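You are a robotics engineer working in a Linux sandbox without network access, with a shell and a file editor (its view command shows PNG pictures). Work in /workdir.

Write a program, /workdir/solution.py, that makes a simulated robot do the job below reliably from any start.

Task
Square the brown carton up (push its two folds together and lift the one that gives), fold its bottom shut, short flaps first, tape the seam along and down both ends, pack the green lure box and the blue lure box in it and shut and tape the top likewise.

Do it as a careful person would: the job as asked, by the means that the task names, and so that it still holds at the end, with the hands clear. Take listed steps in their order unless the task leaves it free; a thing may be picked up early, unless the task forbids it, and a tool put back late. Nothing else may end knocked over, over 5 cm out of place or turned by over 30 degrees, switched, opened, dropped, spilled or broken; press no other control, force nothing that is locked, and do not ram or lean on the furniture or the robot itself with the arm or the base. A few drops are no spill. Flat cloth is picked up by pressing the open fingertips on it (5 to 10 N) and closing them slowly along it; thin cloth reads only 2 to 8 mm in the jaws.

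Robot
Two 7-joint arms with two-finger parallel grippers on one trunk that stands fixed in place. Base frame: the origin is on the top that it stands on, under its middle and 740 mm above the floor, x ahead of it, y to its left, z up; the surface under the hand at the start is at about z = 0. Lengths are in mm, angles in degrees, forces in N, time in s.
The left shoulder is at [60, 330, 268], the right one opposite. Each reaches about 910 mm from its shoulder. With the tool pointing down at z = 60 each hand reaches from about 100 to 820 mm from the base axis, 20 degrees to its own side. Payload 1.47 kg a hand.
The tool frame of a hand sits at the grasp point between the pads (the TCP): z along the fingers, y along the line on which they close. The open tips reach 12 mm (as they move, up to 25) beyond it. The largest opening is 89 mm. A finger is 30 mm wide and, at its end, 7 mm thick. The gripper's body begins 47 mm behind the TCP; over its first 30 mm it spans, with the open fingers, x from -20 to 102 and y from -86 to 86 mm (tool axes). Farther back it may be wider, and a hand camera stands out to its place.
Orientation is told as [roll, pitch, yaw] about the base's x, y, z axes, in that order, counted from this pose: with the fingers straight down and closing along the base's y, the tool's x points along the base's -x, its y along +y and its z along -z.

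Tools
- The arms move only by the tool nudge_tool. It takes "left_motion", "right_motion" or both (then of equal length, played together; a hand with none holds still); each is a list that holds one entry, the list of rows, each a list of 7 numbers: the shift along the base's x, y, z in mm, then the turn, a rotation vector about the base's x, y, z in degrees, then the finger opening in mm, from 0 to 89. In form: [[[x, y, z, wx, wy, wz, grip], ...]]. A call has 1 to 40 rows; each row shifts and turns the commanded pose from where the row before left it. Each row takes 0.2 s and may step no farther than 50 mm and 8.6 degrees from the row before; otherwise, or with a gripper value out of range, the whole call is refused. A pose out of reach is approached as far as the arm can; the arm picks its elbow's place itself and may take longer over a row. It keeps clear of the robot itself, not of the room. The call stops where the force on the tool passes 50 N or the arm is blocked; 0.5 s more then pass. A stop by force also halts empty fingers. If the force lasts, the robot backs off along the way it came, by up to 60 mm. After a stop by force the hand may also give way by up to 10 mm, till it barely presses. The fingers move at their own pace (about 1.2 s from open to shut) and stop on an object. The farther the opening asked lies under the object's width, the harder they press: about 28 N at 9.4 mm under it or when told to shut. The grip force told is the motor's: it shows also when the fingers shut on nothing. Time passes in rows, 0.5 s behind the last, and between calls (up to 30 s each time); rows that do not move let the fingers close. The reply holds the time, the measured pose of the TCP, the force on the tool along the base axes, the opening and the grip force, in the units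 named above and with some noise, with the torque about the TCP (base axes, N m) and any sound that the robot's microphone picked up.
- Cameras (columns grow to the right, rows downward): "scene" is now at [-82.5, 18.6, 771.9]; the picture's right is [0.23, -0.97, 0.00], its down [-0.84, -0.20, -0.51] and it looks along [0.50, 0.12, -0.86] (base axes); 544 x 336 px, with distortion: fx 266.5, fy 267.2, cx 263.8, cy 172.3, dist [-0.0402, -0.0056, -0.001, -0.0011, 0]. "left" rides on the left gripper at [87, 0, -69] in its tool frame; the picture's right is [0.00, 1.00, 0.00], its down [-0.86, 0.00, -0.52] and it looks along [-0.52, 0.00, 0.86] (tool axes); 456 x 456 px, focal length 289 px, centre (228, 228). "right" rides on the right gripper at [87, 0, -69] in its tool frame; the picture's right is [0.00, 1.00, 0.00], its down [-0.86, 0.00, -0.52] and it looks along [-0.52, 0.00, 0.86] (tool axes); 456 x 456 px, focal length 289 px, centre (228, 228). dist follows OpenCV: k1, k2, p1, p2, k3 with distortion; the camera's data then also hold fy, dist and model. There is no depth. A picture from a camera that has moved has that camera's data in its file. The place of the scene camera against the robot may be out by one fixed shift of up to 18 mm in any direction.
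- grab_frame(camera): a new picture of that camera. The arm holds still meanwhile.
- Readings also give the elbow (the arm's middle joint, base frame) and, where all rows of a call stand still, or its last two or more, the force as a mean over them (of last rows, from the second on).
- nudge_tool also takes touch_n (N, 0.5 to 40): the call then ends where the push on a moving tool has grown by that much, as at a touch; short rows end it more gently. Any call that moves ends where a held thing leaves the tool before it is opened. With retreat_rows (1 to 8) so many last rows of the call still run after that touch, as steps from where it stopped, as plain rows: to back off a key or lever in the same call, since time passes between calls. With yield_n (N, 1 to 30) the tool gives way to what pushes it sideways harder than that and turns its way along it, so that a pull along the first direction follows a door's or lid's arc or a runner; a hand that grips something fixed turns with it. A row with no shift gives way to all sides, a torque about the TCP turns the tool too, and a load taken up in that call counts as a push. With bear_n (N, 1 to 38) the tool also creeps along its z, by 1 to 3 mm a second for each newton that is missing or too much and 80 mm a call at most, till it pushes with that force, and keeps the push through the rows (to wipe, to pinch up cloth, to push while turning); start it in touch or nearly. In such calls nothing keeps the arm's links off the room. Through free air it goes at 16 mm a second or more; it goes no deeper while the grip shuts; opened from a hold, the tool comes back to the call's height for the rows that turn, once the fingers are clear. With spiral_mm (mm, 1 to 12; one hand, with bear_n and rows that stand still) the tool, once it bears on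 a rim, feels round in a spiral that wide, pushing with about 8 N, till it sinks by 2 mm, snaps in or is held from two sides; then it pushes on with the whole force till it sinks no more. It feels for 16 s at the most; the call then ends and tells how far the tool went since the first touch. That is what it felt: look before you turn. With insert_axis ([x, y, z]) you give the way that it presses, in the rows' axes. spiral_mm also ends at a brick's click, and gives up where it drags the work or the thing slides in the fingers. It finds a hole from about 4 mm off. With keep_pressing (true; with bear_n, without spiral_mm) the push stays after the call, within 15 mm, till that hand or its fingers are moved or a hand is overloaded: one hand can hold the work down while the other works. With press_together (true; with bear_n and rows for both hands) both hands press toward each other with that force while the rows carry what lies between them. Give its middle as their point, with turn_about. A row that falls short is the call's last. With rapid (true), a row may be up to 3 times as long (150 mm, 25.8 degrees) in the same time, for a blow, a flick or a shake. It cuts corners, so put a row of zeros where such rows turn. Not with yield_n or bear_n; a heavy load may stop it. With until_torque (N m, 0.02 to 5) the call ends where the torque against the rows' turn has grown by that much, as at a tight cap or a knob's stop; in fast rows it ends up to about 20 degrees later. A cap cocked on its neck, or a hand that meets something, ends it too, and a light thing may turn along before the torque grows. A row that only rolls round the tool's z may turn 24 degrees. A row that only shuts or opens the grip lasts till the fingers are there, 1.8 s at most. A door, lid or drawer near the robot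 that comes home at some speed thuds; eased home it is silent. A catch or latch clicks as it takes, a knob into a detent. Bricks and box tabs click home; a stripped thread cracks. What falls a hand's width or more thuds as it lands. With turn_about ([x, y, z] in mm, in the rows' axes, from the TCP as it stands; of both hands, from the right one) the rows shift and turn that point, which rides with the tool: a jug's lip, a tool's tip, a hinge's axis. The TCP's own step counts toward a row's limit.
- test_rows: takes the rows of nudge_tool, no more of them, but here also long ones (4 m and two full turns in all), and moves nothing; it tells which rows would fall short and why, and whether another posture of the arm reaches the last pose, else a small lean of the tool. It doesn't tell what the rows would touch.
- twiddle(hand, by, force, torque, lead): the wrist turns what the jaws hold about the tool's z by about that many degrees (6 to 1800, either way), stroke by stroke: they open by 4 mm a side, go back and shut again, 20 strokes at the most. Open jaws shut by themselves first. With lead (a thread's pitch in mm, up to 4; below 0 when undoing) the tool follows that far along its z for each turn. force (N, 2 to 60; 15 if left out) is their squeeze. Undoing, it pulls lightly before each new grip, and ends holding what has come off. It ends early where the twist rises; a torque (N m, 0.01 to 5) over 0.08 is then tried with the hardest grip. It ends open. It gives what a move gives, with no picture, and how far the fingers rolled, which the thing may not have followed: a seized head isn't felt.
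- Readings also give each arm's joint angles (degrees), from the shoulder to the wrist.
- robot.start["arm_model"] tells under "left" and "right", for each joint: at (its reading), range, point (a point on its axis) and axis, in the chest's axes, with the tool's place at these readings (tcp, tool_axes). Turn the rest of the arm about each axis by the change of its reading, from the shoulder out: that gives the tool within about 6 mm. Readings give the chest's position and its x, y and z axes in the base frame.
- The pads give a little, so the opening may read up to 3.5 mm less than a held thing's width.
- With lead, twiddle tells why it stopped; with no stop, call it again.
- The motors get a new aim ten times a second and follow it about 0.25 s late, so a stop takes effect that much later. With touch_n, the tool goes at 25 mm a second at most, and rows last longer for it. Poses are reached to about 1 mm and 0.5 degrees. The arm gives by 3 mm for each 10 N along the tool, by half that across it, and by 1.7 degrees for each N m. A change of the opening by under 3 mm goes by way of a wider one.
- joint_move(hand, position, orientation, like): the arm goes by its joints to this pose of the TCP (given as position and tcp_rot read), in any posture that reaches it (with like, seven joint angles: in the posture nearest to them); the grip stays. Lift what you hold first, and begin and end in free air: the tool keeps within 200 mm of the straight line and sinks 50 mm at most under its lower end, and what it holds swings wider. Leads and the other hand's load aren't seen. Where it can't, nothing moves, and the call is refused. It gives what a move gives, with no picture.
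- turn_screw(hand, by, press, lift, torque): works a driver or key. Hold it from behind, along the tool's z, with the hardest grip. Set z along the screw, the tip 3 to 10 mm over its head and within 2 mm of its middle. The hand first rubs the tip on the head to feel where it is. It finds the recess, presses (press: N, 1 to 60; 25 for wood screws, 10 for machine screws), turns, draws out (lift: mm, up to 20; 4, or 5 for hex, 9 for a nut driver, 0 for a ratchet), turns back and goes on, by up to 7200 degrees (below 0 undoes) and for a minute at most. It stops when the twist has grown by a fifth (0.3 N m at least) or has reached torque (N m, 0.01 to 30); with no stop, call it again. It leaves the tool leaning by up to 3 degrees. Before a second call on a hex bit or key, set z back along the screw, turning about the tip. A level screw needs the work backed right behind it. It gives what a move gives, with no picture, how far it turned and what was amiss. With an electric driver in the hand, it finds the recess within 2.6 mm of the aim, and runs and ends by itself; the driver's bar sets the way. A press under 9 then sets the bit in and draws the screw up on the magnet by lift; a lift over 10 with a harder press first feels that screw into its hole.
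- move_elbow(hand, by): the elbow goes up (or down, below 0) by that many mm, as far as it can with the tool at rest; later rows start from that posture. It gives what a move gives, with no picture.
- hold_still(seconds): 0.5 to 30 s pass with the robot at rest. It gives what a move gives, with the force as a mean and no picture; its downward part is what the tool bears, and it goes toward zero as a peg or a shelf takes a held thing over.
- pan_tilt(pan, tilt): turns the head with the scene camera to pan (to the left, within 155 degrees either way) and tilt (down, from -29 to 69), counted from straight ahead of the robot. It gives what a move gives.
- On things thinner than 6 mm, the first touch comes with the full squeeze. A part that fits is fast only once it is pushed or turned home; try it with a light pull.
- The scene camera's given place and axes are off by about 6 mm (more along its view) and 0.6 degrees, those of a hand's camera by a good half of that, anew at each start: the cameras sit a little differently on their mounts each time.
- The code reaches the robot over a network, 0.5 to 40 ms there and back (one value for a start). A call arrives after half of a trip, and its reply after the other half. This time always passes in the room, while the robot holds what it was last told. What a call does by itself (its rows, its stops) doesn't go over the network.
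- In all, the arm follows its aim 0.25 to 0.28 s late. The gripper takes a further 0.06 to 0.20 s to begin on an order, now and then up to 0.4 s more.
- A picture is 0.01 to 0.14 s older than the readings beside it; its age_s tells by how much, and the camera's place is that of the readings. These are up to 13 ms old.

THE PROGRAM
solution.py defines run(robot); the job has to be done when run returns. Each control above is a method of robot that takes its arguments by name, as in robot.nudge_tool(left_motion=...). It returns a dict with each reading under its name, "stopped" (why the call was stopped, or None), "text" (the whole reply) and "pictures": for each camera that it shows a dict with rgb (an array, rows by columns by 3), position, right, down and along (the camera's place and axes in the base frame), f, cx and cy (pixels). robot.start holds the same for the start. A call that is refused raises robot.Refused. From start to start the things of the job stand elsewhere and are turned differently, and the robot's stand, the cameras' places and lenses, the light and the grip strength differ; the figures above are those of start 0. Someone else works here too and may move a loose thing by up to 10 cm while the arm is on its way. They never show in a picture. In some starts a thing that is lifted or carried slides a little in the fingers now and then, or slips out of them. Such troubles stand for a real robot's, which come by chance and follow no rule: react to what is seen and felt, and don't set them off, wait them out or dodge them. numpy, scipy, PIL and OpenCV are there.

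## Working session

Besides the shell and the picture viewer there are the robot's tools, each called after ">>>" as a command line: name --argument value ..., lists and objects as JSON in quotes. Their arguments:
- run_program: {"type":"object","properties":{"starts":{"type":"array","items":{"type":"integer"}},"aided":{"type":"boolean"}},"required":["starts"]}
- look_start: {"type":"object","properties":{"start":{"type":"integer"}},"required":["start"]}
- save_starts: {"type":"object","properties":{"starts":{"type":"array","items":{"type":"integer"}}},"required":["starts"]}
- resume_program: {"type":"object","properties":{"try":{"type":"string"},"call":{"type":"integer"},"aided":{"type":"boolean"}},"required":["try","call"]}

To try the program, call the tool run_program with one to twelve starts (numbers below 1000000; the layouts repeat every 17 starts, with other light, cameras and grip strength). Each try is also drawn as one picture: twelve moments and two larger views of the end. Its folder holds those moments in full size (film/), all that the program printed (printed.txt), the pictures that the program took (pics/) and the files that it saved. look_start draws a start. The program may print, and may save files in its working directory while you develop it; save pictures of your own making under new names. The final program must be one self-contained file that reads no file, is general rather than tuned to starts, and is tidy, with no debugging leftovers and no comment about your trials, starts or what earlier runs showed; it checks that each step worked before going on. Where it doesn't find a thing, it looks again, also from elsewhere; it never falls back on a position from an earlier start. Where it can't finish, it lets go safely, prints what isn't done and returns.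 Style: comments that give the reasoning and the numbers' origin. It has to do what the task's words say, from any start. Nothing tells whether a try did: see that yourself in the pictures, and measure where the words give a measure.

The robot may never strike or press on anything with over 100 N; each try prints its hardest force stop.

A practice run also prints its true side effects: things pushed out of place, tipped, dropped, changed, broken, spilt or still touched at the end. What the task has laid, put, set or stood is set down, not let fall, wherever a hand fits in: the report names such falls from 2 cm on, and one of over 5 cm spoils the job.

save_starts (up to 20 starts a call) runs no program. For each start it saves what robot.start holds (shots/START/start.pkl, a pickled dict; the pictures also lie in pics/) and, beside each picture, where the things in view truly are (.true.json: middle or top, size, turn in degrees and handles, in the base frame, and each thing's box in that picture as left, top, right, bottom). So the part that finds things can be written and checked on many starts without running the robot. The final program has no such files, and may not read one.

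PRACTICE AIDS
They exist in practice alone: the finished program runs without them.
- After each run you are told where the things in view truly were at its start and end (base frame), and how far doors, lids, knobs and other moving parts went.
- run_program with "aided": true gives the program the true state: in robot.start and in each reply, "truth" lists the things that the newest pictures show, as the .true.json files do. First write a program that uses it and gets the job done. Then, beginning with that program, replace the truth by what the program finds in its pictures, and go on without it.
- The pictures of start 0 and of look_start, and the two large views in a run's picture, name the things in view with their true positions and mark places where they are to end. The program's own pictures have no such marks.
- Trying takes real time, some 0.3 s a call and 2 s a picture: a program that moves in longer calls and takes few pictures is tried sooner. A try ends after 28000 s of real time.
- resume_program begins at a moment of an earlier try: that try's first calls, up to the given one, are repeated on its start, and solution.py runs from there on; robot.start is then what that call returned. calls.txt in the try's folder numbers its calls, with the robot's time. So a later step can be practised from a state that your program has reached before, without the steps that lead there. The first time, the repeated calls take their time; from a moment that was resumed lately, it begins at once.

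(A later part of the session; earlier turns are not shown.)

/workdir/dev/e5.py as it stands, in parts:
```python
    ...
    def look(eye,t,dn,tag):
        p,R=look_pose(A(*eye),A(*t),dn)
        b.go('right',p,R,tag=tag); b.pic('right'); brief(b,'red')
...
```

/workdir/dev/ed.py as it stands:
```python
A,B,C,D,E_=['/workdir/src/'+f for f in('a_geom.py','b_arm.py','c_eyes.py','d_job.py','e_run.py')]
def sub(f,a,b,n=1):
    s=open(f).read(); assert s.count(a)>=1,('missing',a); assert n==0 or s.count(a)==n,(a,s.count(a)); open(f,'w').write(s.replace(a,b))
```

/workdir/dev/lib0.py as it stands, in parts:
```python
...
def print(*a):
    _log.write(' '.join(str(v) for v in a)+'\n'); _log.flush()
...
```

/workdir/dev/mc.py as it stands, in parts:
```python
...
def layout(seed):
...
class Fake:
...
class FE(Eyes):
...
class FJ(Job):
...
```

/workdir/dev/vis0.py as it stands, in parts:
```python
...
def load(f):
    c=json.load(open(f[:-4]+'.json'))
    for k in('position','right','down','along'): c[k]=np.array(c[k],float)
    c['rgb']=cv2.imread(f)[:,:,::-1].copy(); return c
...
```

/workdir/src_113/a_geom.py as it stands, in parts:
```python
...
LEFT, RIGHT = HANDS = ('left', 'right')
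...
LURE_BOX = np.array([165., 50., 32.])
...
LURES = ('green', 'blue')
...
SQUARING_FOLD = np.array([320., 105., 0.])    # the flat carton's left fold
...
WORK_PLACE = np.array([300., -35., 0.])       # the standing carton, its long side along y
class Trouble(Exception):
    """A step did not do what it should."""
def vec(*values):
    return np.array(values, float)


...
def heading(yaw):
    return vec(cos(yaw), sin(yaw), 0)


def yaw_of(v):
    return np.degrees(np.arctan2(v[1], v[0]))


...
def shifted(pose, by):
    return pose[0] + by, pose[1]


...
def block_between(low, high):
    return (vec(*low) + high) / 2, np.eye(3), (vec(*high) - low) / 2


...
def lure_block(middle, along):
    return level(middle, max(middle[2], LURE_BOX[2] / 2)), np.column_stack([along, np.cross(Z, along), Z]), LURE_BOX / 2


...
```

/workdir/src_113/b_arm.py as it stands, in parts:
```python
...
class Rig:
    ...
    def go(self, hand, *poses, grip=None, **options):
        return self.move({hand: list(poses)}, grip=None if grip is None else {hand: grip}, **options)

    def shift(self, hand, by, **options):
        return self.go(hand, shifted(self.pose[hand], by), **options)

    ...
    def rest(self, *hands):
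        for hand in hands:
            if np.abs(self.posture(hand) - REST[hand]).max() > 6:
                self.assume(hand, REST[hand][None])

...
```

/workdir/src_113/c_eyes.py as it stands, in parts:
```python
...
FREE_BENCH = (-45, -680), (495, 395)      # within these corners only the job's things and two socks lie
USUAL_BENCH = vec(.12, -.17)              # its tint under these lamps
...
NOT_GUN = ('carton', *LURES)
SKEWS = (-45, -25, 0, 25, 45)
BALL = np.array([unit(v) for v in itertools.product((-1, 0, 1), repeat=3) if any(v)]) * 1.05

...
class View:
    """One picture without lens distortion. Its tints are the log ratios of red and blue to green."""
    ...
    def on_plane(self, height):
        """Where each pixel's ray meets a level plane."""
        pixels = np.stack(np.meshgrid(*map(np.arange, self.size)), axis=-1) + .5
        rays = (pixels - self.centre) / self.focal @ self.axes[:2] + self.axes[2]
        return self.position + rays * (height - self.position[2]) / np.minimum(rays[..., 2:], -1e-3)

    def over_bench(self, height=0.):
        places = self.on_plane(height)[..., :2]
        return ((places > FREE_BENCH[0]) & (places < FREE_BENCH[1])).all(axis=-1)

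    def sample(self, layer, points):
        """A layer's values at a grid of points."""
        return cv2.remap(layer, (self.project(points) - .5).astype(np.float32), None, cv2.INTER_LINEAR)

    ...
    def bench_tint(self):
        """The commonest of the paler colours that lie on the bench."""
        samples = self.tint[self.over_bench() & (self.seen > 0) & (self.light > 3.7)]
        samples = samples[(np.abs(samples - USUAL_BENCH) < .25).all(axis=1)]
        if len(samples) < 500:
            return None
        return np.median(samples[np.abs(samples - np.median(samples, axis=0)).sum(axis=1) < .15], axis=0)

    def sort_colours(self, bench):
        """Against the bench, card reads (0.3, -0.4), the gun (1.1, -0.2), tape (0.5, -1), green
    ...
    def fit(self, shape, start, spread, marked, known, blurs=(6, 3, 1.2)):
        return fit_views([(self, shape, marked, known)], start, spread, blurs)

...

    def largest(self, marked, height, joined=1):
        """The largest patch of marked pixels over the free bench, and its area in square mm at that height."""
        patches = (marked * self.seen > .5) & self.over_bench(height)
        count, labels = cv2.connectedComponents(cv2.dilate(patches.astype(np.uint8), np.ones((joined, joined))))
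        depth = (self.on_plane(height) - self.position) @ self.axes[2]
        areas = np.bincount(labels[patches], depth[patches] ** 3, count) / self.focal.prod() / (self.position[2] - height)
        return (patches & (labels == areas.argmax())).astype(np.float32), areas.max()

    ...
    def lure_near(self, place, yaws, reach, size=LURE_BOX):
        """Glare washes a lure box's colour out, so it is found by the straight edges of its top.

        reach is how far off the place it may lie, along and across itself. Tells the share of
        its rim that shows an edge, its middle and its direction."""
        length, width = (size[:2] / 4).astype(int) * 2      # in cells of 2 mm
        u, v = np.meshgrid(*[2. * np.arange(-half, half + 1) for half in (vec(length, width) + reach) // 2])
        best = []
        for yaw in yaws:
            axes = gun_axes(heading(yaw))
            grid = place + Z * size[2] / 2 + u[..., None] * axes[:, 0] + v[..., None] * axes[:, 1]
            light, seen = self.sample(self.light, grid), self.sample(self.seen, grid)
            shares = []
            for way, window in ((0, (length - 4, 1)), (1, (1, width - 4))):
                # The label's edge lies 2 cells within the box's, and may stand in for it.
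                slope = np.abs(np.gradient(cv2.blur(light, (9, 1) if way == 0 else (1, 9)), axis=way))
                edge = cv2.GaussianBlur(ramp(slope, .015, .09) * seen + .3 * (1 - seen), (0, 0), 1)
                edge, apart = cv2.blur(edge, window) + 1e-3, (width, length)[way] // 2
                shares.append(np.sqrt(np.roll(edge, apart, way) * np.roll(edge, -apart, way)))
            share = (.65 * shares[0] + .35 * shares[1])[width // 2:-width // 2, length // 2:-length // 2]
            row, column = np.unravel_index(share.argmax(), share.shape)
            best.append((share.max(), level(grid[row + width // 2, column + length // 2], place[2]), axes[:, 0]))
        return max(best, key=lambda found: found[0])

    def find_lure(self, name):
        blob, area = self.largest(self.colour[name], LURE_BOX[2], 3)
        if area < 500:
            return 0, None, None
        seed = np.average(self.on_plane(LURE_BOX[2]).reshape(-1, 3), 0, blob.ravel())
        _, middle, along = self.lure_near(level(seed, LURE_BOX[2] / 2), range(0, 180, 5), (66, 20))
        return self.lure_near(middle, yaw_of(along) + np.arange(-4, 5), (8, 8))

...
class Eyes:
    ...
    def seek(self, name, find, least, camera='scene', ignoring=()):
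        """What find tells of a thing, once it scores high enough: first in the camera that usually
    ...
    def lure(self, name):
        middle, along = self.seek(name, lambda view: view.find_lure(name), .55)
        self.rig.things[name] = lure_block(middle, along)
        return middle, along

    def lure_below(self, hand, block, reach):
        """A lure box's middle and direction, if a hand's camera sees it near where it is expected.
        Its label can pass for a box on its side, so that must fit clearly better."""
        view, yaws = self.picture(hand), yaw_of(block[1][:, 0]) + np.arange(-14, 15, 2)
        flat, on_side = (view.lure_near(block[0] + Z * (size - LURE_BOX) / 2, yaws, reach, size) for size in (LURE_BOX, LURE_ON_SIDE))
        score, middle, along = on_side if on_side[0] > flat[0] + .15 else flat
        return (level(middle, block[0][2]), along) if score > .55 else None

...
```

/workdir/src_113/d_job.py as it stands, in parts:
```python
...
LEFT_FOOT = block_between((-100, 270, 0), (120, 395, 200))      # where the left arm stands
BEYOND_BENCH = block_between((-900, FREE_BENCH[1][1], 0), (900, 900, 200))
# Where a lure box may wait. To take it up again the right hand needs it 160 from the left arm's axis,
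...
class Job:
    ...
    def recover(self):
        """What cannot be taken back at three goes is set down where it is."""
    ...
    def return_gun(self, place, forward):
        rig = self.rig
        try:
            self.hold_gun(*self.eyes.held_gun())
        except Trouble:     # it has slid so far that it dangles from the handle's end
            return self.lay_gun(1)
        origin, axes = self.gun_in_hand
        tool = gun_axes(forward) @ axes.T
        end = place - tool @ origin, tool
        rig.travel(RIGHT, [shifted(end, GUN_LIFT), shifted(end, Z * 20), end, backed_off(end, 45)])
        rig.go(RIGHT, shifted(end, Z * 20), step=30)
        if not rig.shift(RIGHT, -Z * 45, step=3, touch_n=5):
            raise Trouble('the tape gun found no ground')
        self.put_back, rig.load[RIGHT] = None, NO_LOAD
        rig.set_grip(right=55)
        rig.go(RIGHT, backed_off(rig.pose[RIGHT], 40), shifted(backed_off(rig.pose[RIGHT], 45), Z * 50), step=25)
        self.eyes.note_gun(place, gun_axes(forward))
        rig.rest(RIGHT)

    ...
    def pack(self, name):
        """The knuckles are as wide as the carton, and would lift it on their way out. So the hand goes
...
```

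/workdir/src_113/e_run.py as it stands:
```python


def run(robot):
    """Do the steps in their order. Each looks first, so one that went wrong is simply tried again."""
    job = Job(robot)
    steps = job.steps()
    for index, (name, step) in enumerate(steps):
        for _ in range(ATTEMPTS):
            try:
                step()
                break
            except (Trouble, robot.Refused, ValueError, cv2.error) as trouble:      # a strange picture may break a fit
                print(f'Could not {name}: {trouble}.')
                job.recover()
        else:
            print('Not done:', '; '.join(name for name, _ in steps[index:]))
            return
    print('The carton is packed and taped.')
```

View /workdir/v/a.png

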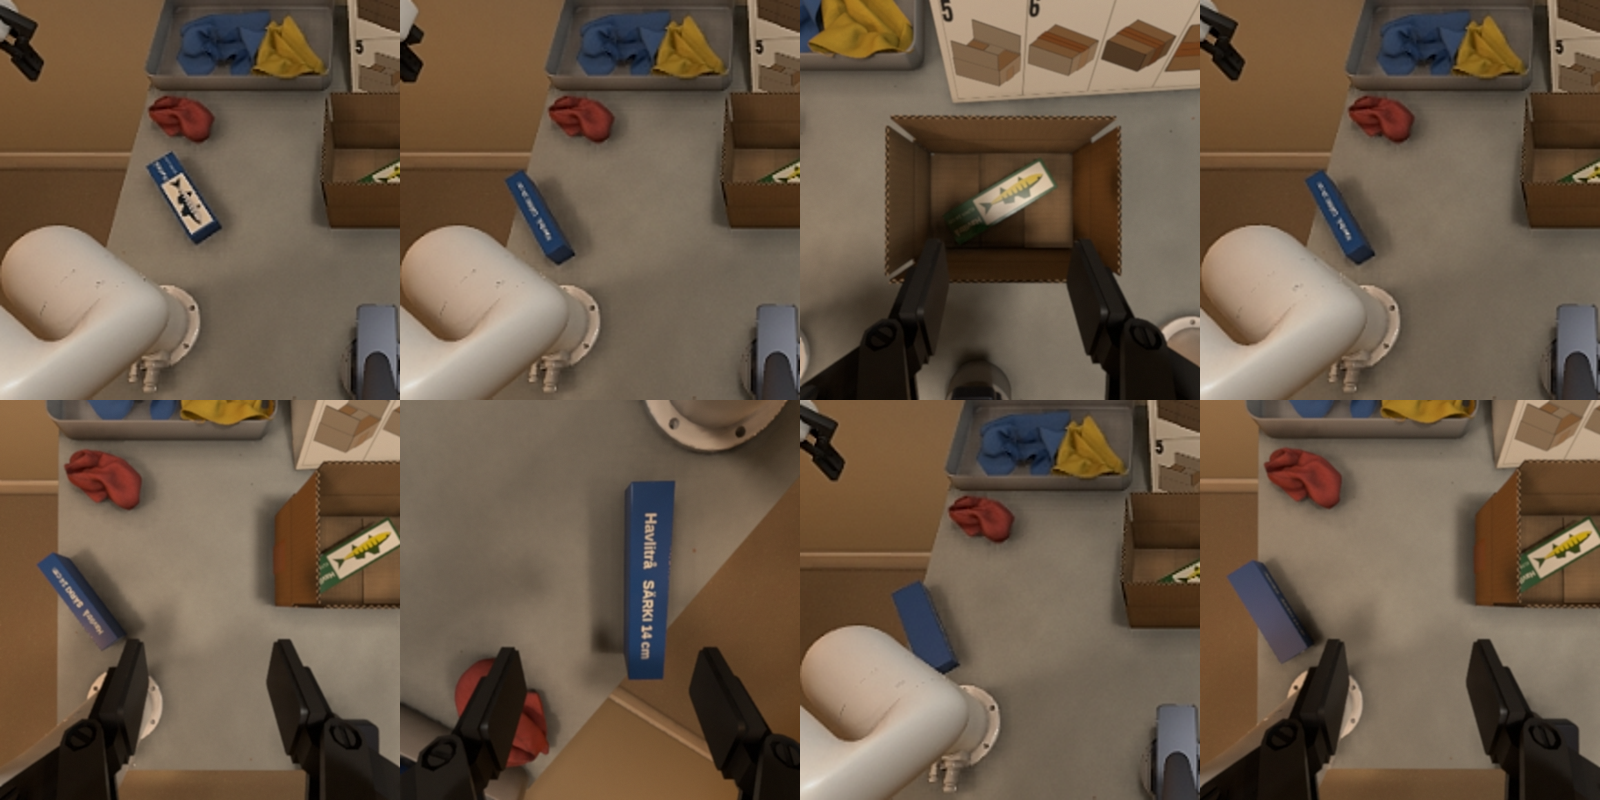

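```bash
cd /workdir/dev; cat > e115.py <<'EOF'
from ed import *
sub(C,"""    def over_bench(self, height=0.):
        places = self.on_plane(height)[..., :2]
        return ((places > FREE_BENCH[0]) & (places < FREE_BENCH[1])).all(axis=-1)
""","""    def over_bench(self, height=0., overhang=0.):
        places = self.on_plane(height)[..., :2]
        return ((places > FREE_BENCH[0]) & (places < FREE_BENCH[1] + vec(0, overhang))).all(axis=-1)
""")
sub(C,"def largest(self, marked, height, joined=1):","def largest(self, marked, height, joined=1, overhang=0.):")
sub(C,"patches = (marked * self.seen > .5) & self.over_bench(height)\n","patches = (marked * self.seen > .5) & self.over_bench(height, overhang)\n")
sub(C,"""    def find_lure(self, name):
        blob, area = self.largest(self.colour[name], LURE_BOX[2], 3)
""","""    def find_lure(self, name):
        \"\"\"One that has slipped from the fingers may lie right on the bench's left edge, and jut out over it.\"\"\"
        blob, area = self.largest(self.colour[name], LURE_BOX[2], 3, overhang=LURE_BOX[0])
""")
sub(C,"self.seek(name, lambda view: view.find_lure(name), .55)","self.seek(f'{name} lure box', lambda view: view.find_lure(name), .55)")
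sub(D,"BEYOND_BENCH = block_between((-900, FREE_BENCH[1][1], 0), (900, 900, 200))","BEYOND_BENCH = block_between((-900, FREE_BENCH[1][1], -200), (900, 900, 200))")
sub(D,"""        rig.go(RIGHT, shifted(end, Z * 20), step=30)
        if not rig.shift(RIGHT, -Z * 45, step=3, touch_n=5):
            raise Trouble('the tape gun found no ground')
""","""        # It feels its way down, for it may have slid again since that look.
        if not (rig.go(RIGHT, shifted(end, Z * 20), step=5, touch_n=10) or rig.shift(RIGHT, -Z * 45, step=3, touch_n=5)):
            raise Trouble('the tape gun found no ground')
""")
EOF
PYTHONPATH=. python3 e115.py
cat > t40.py <<'EOF'
import os
os.environ['OMP_NUM_THREADS']=os.environ['OPENBLAS_NUM_THREADS']='1'
import json,glob,sys
from PIL import Image
from multiprocessing import Pool
exec(''.join(open('/workdir/src/'+f).read() for f in('a_geom.py','b_arm.py','c_eyes.py'))); cv2.setNumThreads(1)
np.set_printoptions(precision=0,suppress=True,linewidth=200)
def view(f):
    p=json.load(open(f[:-4]+'.json')); p['rgb']=np.array(Image.open(f).convert('RGB')); v=View(p); b=v.bench_tint(); v.sort_colours(USUAL_BENCH if b is None else b); return v
def one(f):
    v=view(f); out=[]
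    for n in LURES:
        m=v.colour[n]*(~v.over_bench(32))
        a=v.largest(m,32,3,165)[1]
        if a>250: out.append((f[14:],n,round(a),round(v.largest(v.colour[n],32,3)[1]),round(v.largest(v.colour[n],32,3,165)[1])))
    return out
if __name__=='__main__':
    for k in ('375_scene','388_left','406_scene','412_left','415_left'):
        s,m,a=view(f'/workdir/runs/114_start232/pics/{k}.png').find_lure('blue'); print(k,round(float(s),2),m,None if a is None else round(yaw_of(a)))
    fs=[]
    for d in sorted(glob.glob('/workdir/runs/11[1-4]_*')):
        g=sorted(glob.glob(d+'/pics/*_scene.png')); fs+=g[1:3]+g[-2:]
    with Pool(os.cpu_count()) as p:
        r=sum(p.map(one,fs),[])
    print(len(fs),len(r))
    for x in r[:40]: print(x)
EOF
time python3 t40.py; sed -n 90,140p mc.py; nproc
```

```text
375_scene 0.4 [210. 362.  16.] 23
388_left 0.58 [218. 378.  16.] 37
406_scene 0.31 [204. 401.  16.] 32
412_left 0.41 [221. 368.  16.] 42
415_left 0.0 None None
145 2
('114_start232/pics/482_scene.png', 'blue', 5004, 2832, 7836)
('114_start232/pics/486_scene.png', 'blue', 5056, 2761, 7817)
        if not s.dragging:
            way=[flat_block(*p) for p in s.drag_way(s.W['f'],s.W['u'],10)]
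            g=[min(gap_between(b,block_between((-100,-45,0),(8,45,130))) for b in way)]+[min(block_distance(vec(60,y,b[0][2]),b)-62 for b in way) for y in(330,)]
            s.W['f'],s.W['u']=SQUARING_FOLD,Y; s.ev.append("slide")
    def slide_gun(s,goal): s.rig.robot.held=28; Job.slide_gun(s,goal); s.rig.robot.held=22; s.W['g']=goal; s.ev.append('slidegun')
def go(seed):
    W=layout(seed); txt=show(W); r=Fake(W); job=FJ(r); r.rig=job.rig; job.eyes=FE(job.rig); job.W=job.eyes.W=W; job.ev=[]; job.dragging=False
    def gun():
        r.held=22; c=job.eyes.standing(HALF_OPEN,AJAR); job.fetch_gun(HALF_OPEN); job.take_gun(); job.bring_gun(c); job.put_back()
    ok=True; t0=time.time()
    for i,step in enumerate([job.survey,job.aim_camera,gun,lambda:job.pack('green'),lambda:job.pack('blue'),job.tidy_gun]):
        for k in range(3):
            try: step(); break
            except Trouble as e:
                job.ev.append(f'[{i} {e} @'+'/'.join(f.name for f in traceback.extract_tb(e.__traceback__)[1:] if f.filename=='<string>')+']'); job.recover()
        else: ok=False; break
        job.ev.append('|')
    return f"{'ok  ' if ok else 'FAIL'} {seed} {txt} {time.time()-t0:.0f}s :: "+' '.join(k for k,_ in itertools.groupby(job.ev))
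if __name__=='__main__':
    import multiprocessing as mp
    seeds=range(int(sys.argv[1]),int(sys.argv[2])) if len(sys.argv)==3 and sys.argv[1]!='-s' else map(int,sys.argv[2:])
    with mp.Pool(os.cpu_count()) as p:
        for l in p.imap(go,seeds): print(l,flush=True)
2
real	0m10.564s
user	0m14.914s
sys	0m3.844s
```

```bash
cd /workdir/dev; cat > e116.py <<'EOF'
from ed import *
sub(C,'''        """Glare washes a lure box's colour out, so it is found by the straight edges of its top.

        reach is how far off the place it may lie, along and across itself. Tells the share of
        its rim that shows an edge, its middle and its direction."""
        length, width''','''        """Glare washes a lure box's colour out, so it is found by the straight edges of its top. Only where
        they fail, as over the floor, which is as dark as the box, do the edges of its colour serve.

        reach is how far off the place it may lie, along and across itself. Tells the share of
        its rim that shows an edge, its middle and its direction."""
        found = self.oblong_near(self.light, place, yaws, reach, size)
        if found[0] < LEAST_RIM:
            found = self.oblong_near(np.maximum(*map(self.colour.get, LURES)), place, yaws, reach, size)
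        return found

    def oblong_near(self, layer, place, yaws, reach, size):
        length, width''')
sub(C,"light, seen = self.sample(self.light, grid), self.sample(self.seen, grid)","values, seen = self.sample(layer, grid), self.sample(self.seen, grid)")
sub(C,"cv2.blur(light, (9, 1) if way == 0 else (1, 9))","cv2.blur(values, (9, 1) if way == 0 else (1, 9))")
sub(C,"view.find_lure(name), .55)","view.find_lure(name), LEAST_RIM)")
sub(C,"along) if score > .55 else None","along) if score > LEAST_RIM else None")
sub(C,"SKEWS = (-45, -25, 0, 25, 45)\n","LEAST_RIM = .55                           # so much of a lure box's rim must show; its long edges alone make 0.65\nSKEWS = (-45, -25, 0, 25, 45)\n")
EOF
PYTHONPATH=. python3 e116.py; python3 t40.py
cat > t41.py <<'EOF'
exec(open('/workdir/dev/mc.py').read().split("def go(seed)")[0])
def go(a):
    W=layout(3); W['L']={'green':lure_block(vec(120,130,0),X),'blue':lure_block(vec(a[0],a[1],0),heading(a[2]))}; W['f'],W['u']=SQUARING_FOLD,Y
    r=Fake(W); job=FJ(r); r.rig=job.rig; job.eyes=FE(job.rig); job.W=job.eyes.W=W; job.ev=[]; job.dragging=False
    job.rig.rest(*HANDS); job.loose=['blue']; job.rig.things['green']=lure_block(WORK_PLACE,Y); ok=False
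    for k in range(4):
        try: job.pack('blue'); ok=True; break
        except Trouble as e: job.ev.append(f'[{e}]'); job.recover()
    return f'{a} {ok} '+' '.join(job.ev)
if __name__=='__main__':
    import multiprocessing as mp
    with mp.Pool(2) as p:
        for l in p.imap(go,[(214,415,35),(214,415,0),(214,415,90),(214,415,140),(280,420,35),(280,460,60),(200,460,20),(170,430,60)]): print(l,flush=True)
EOF
time python3 t41.py
```

```text
375_scene 0.4 [224. 391.  16.] 30
388_left 0.51 [231. 387.  16.] 37
406_scene 0.81 [198. 407.  16.] 32
412_left 0.52 [212. 404.  16.] 37
415_left 0.0 None None
145 2
('114_start232/pics/482_scene.png', 'blue', 5004, 2832, 7836)
('114_start232/pics/486_scene.png', 'blue', 5056, 2761, 7817)
(214, 415, 35) True carry-bL14 carry-bL
(214, 415, 0) True carry-bL14 carry-bL
(214, 415, 90) True carry-bL14 carry-bL
(214, 415, 140) True carry-bL26 carry-bL
(280, 420, 35) True carry-bL
(280, 460, 60) True carry-bL
(200, 460, 20) True carry-bL14 carry-bL
(170, 430, 60) True carry-bL14 carry-bL
real	0m10.989s
user	0m19.950s
sys	0m0.490s
```

```bash
cd /workdir/dev; cat > e117.py <<'EOF'
from ed import *
sub(C,'''        found = self.oblong_near(self.light, place, yaws, reach, size)
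        if found[0] < LEAST_RIM:
            found = self.oblong_near(np.maximum(*map(self.colour.get, LURES)), place, yaws, reach, size)
        return found
''','''        found = [self.oblong_near(self.light, place, yaws, reach, size)]
        if found[0][0] < LEAST_RIM:
            found.append(self.oblong_near(np.maximum(*map(self.colour.get, LURES)), place, yaws, reach, size))
        return max(found, key=lambda fit: fit[0])
''')
EOF
PYTHONPATH=. python3 e117.py; python3 t40.py | head -5; cd /workdir; cat src/a_geom.py src/b_arm.py src/c_eyes.py src/d_job.py src/e_run.py > solution.py; python3 -m py_compile solution.py && cp solution.py final_115.py && cp -r src src_115; diff final_113.py solution.py | grep -c '^[<>]'
```

```text
375_scene 0.4 [224. 391.  16.] 30
388_left 0.58 [218. 378.  16.] 37
406_scene 0.81 [198. 407.  16.] 32
412_left 0.52 [212. 404.  16.] 37
415_left 0.0 None None
35
Exception ignored on flushing sys.stdout:
BrokenPipeError: [Errno 32] Broken pipe
```

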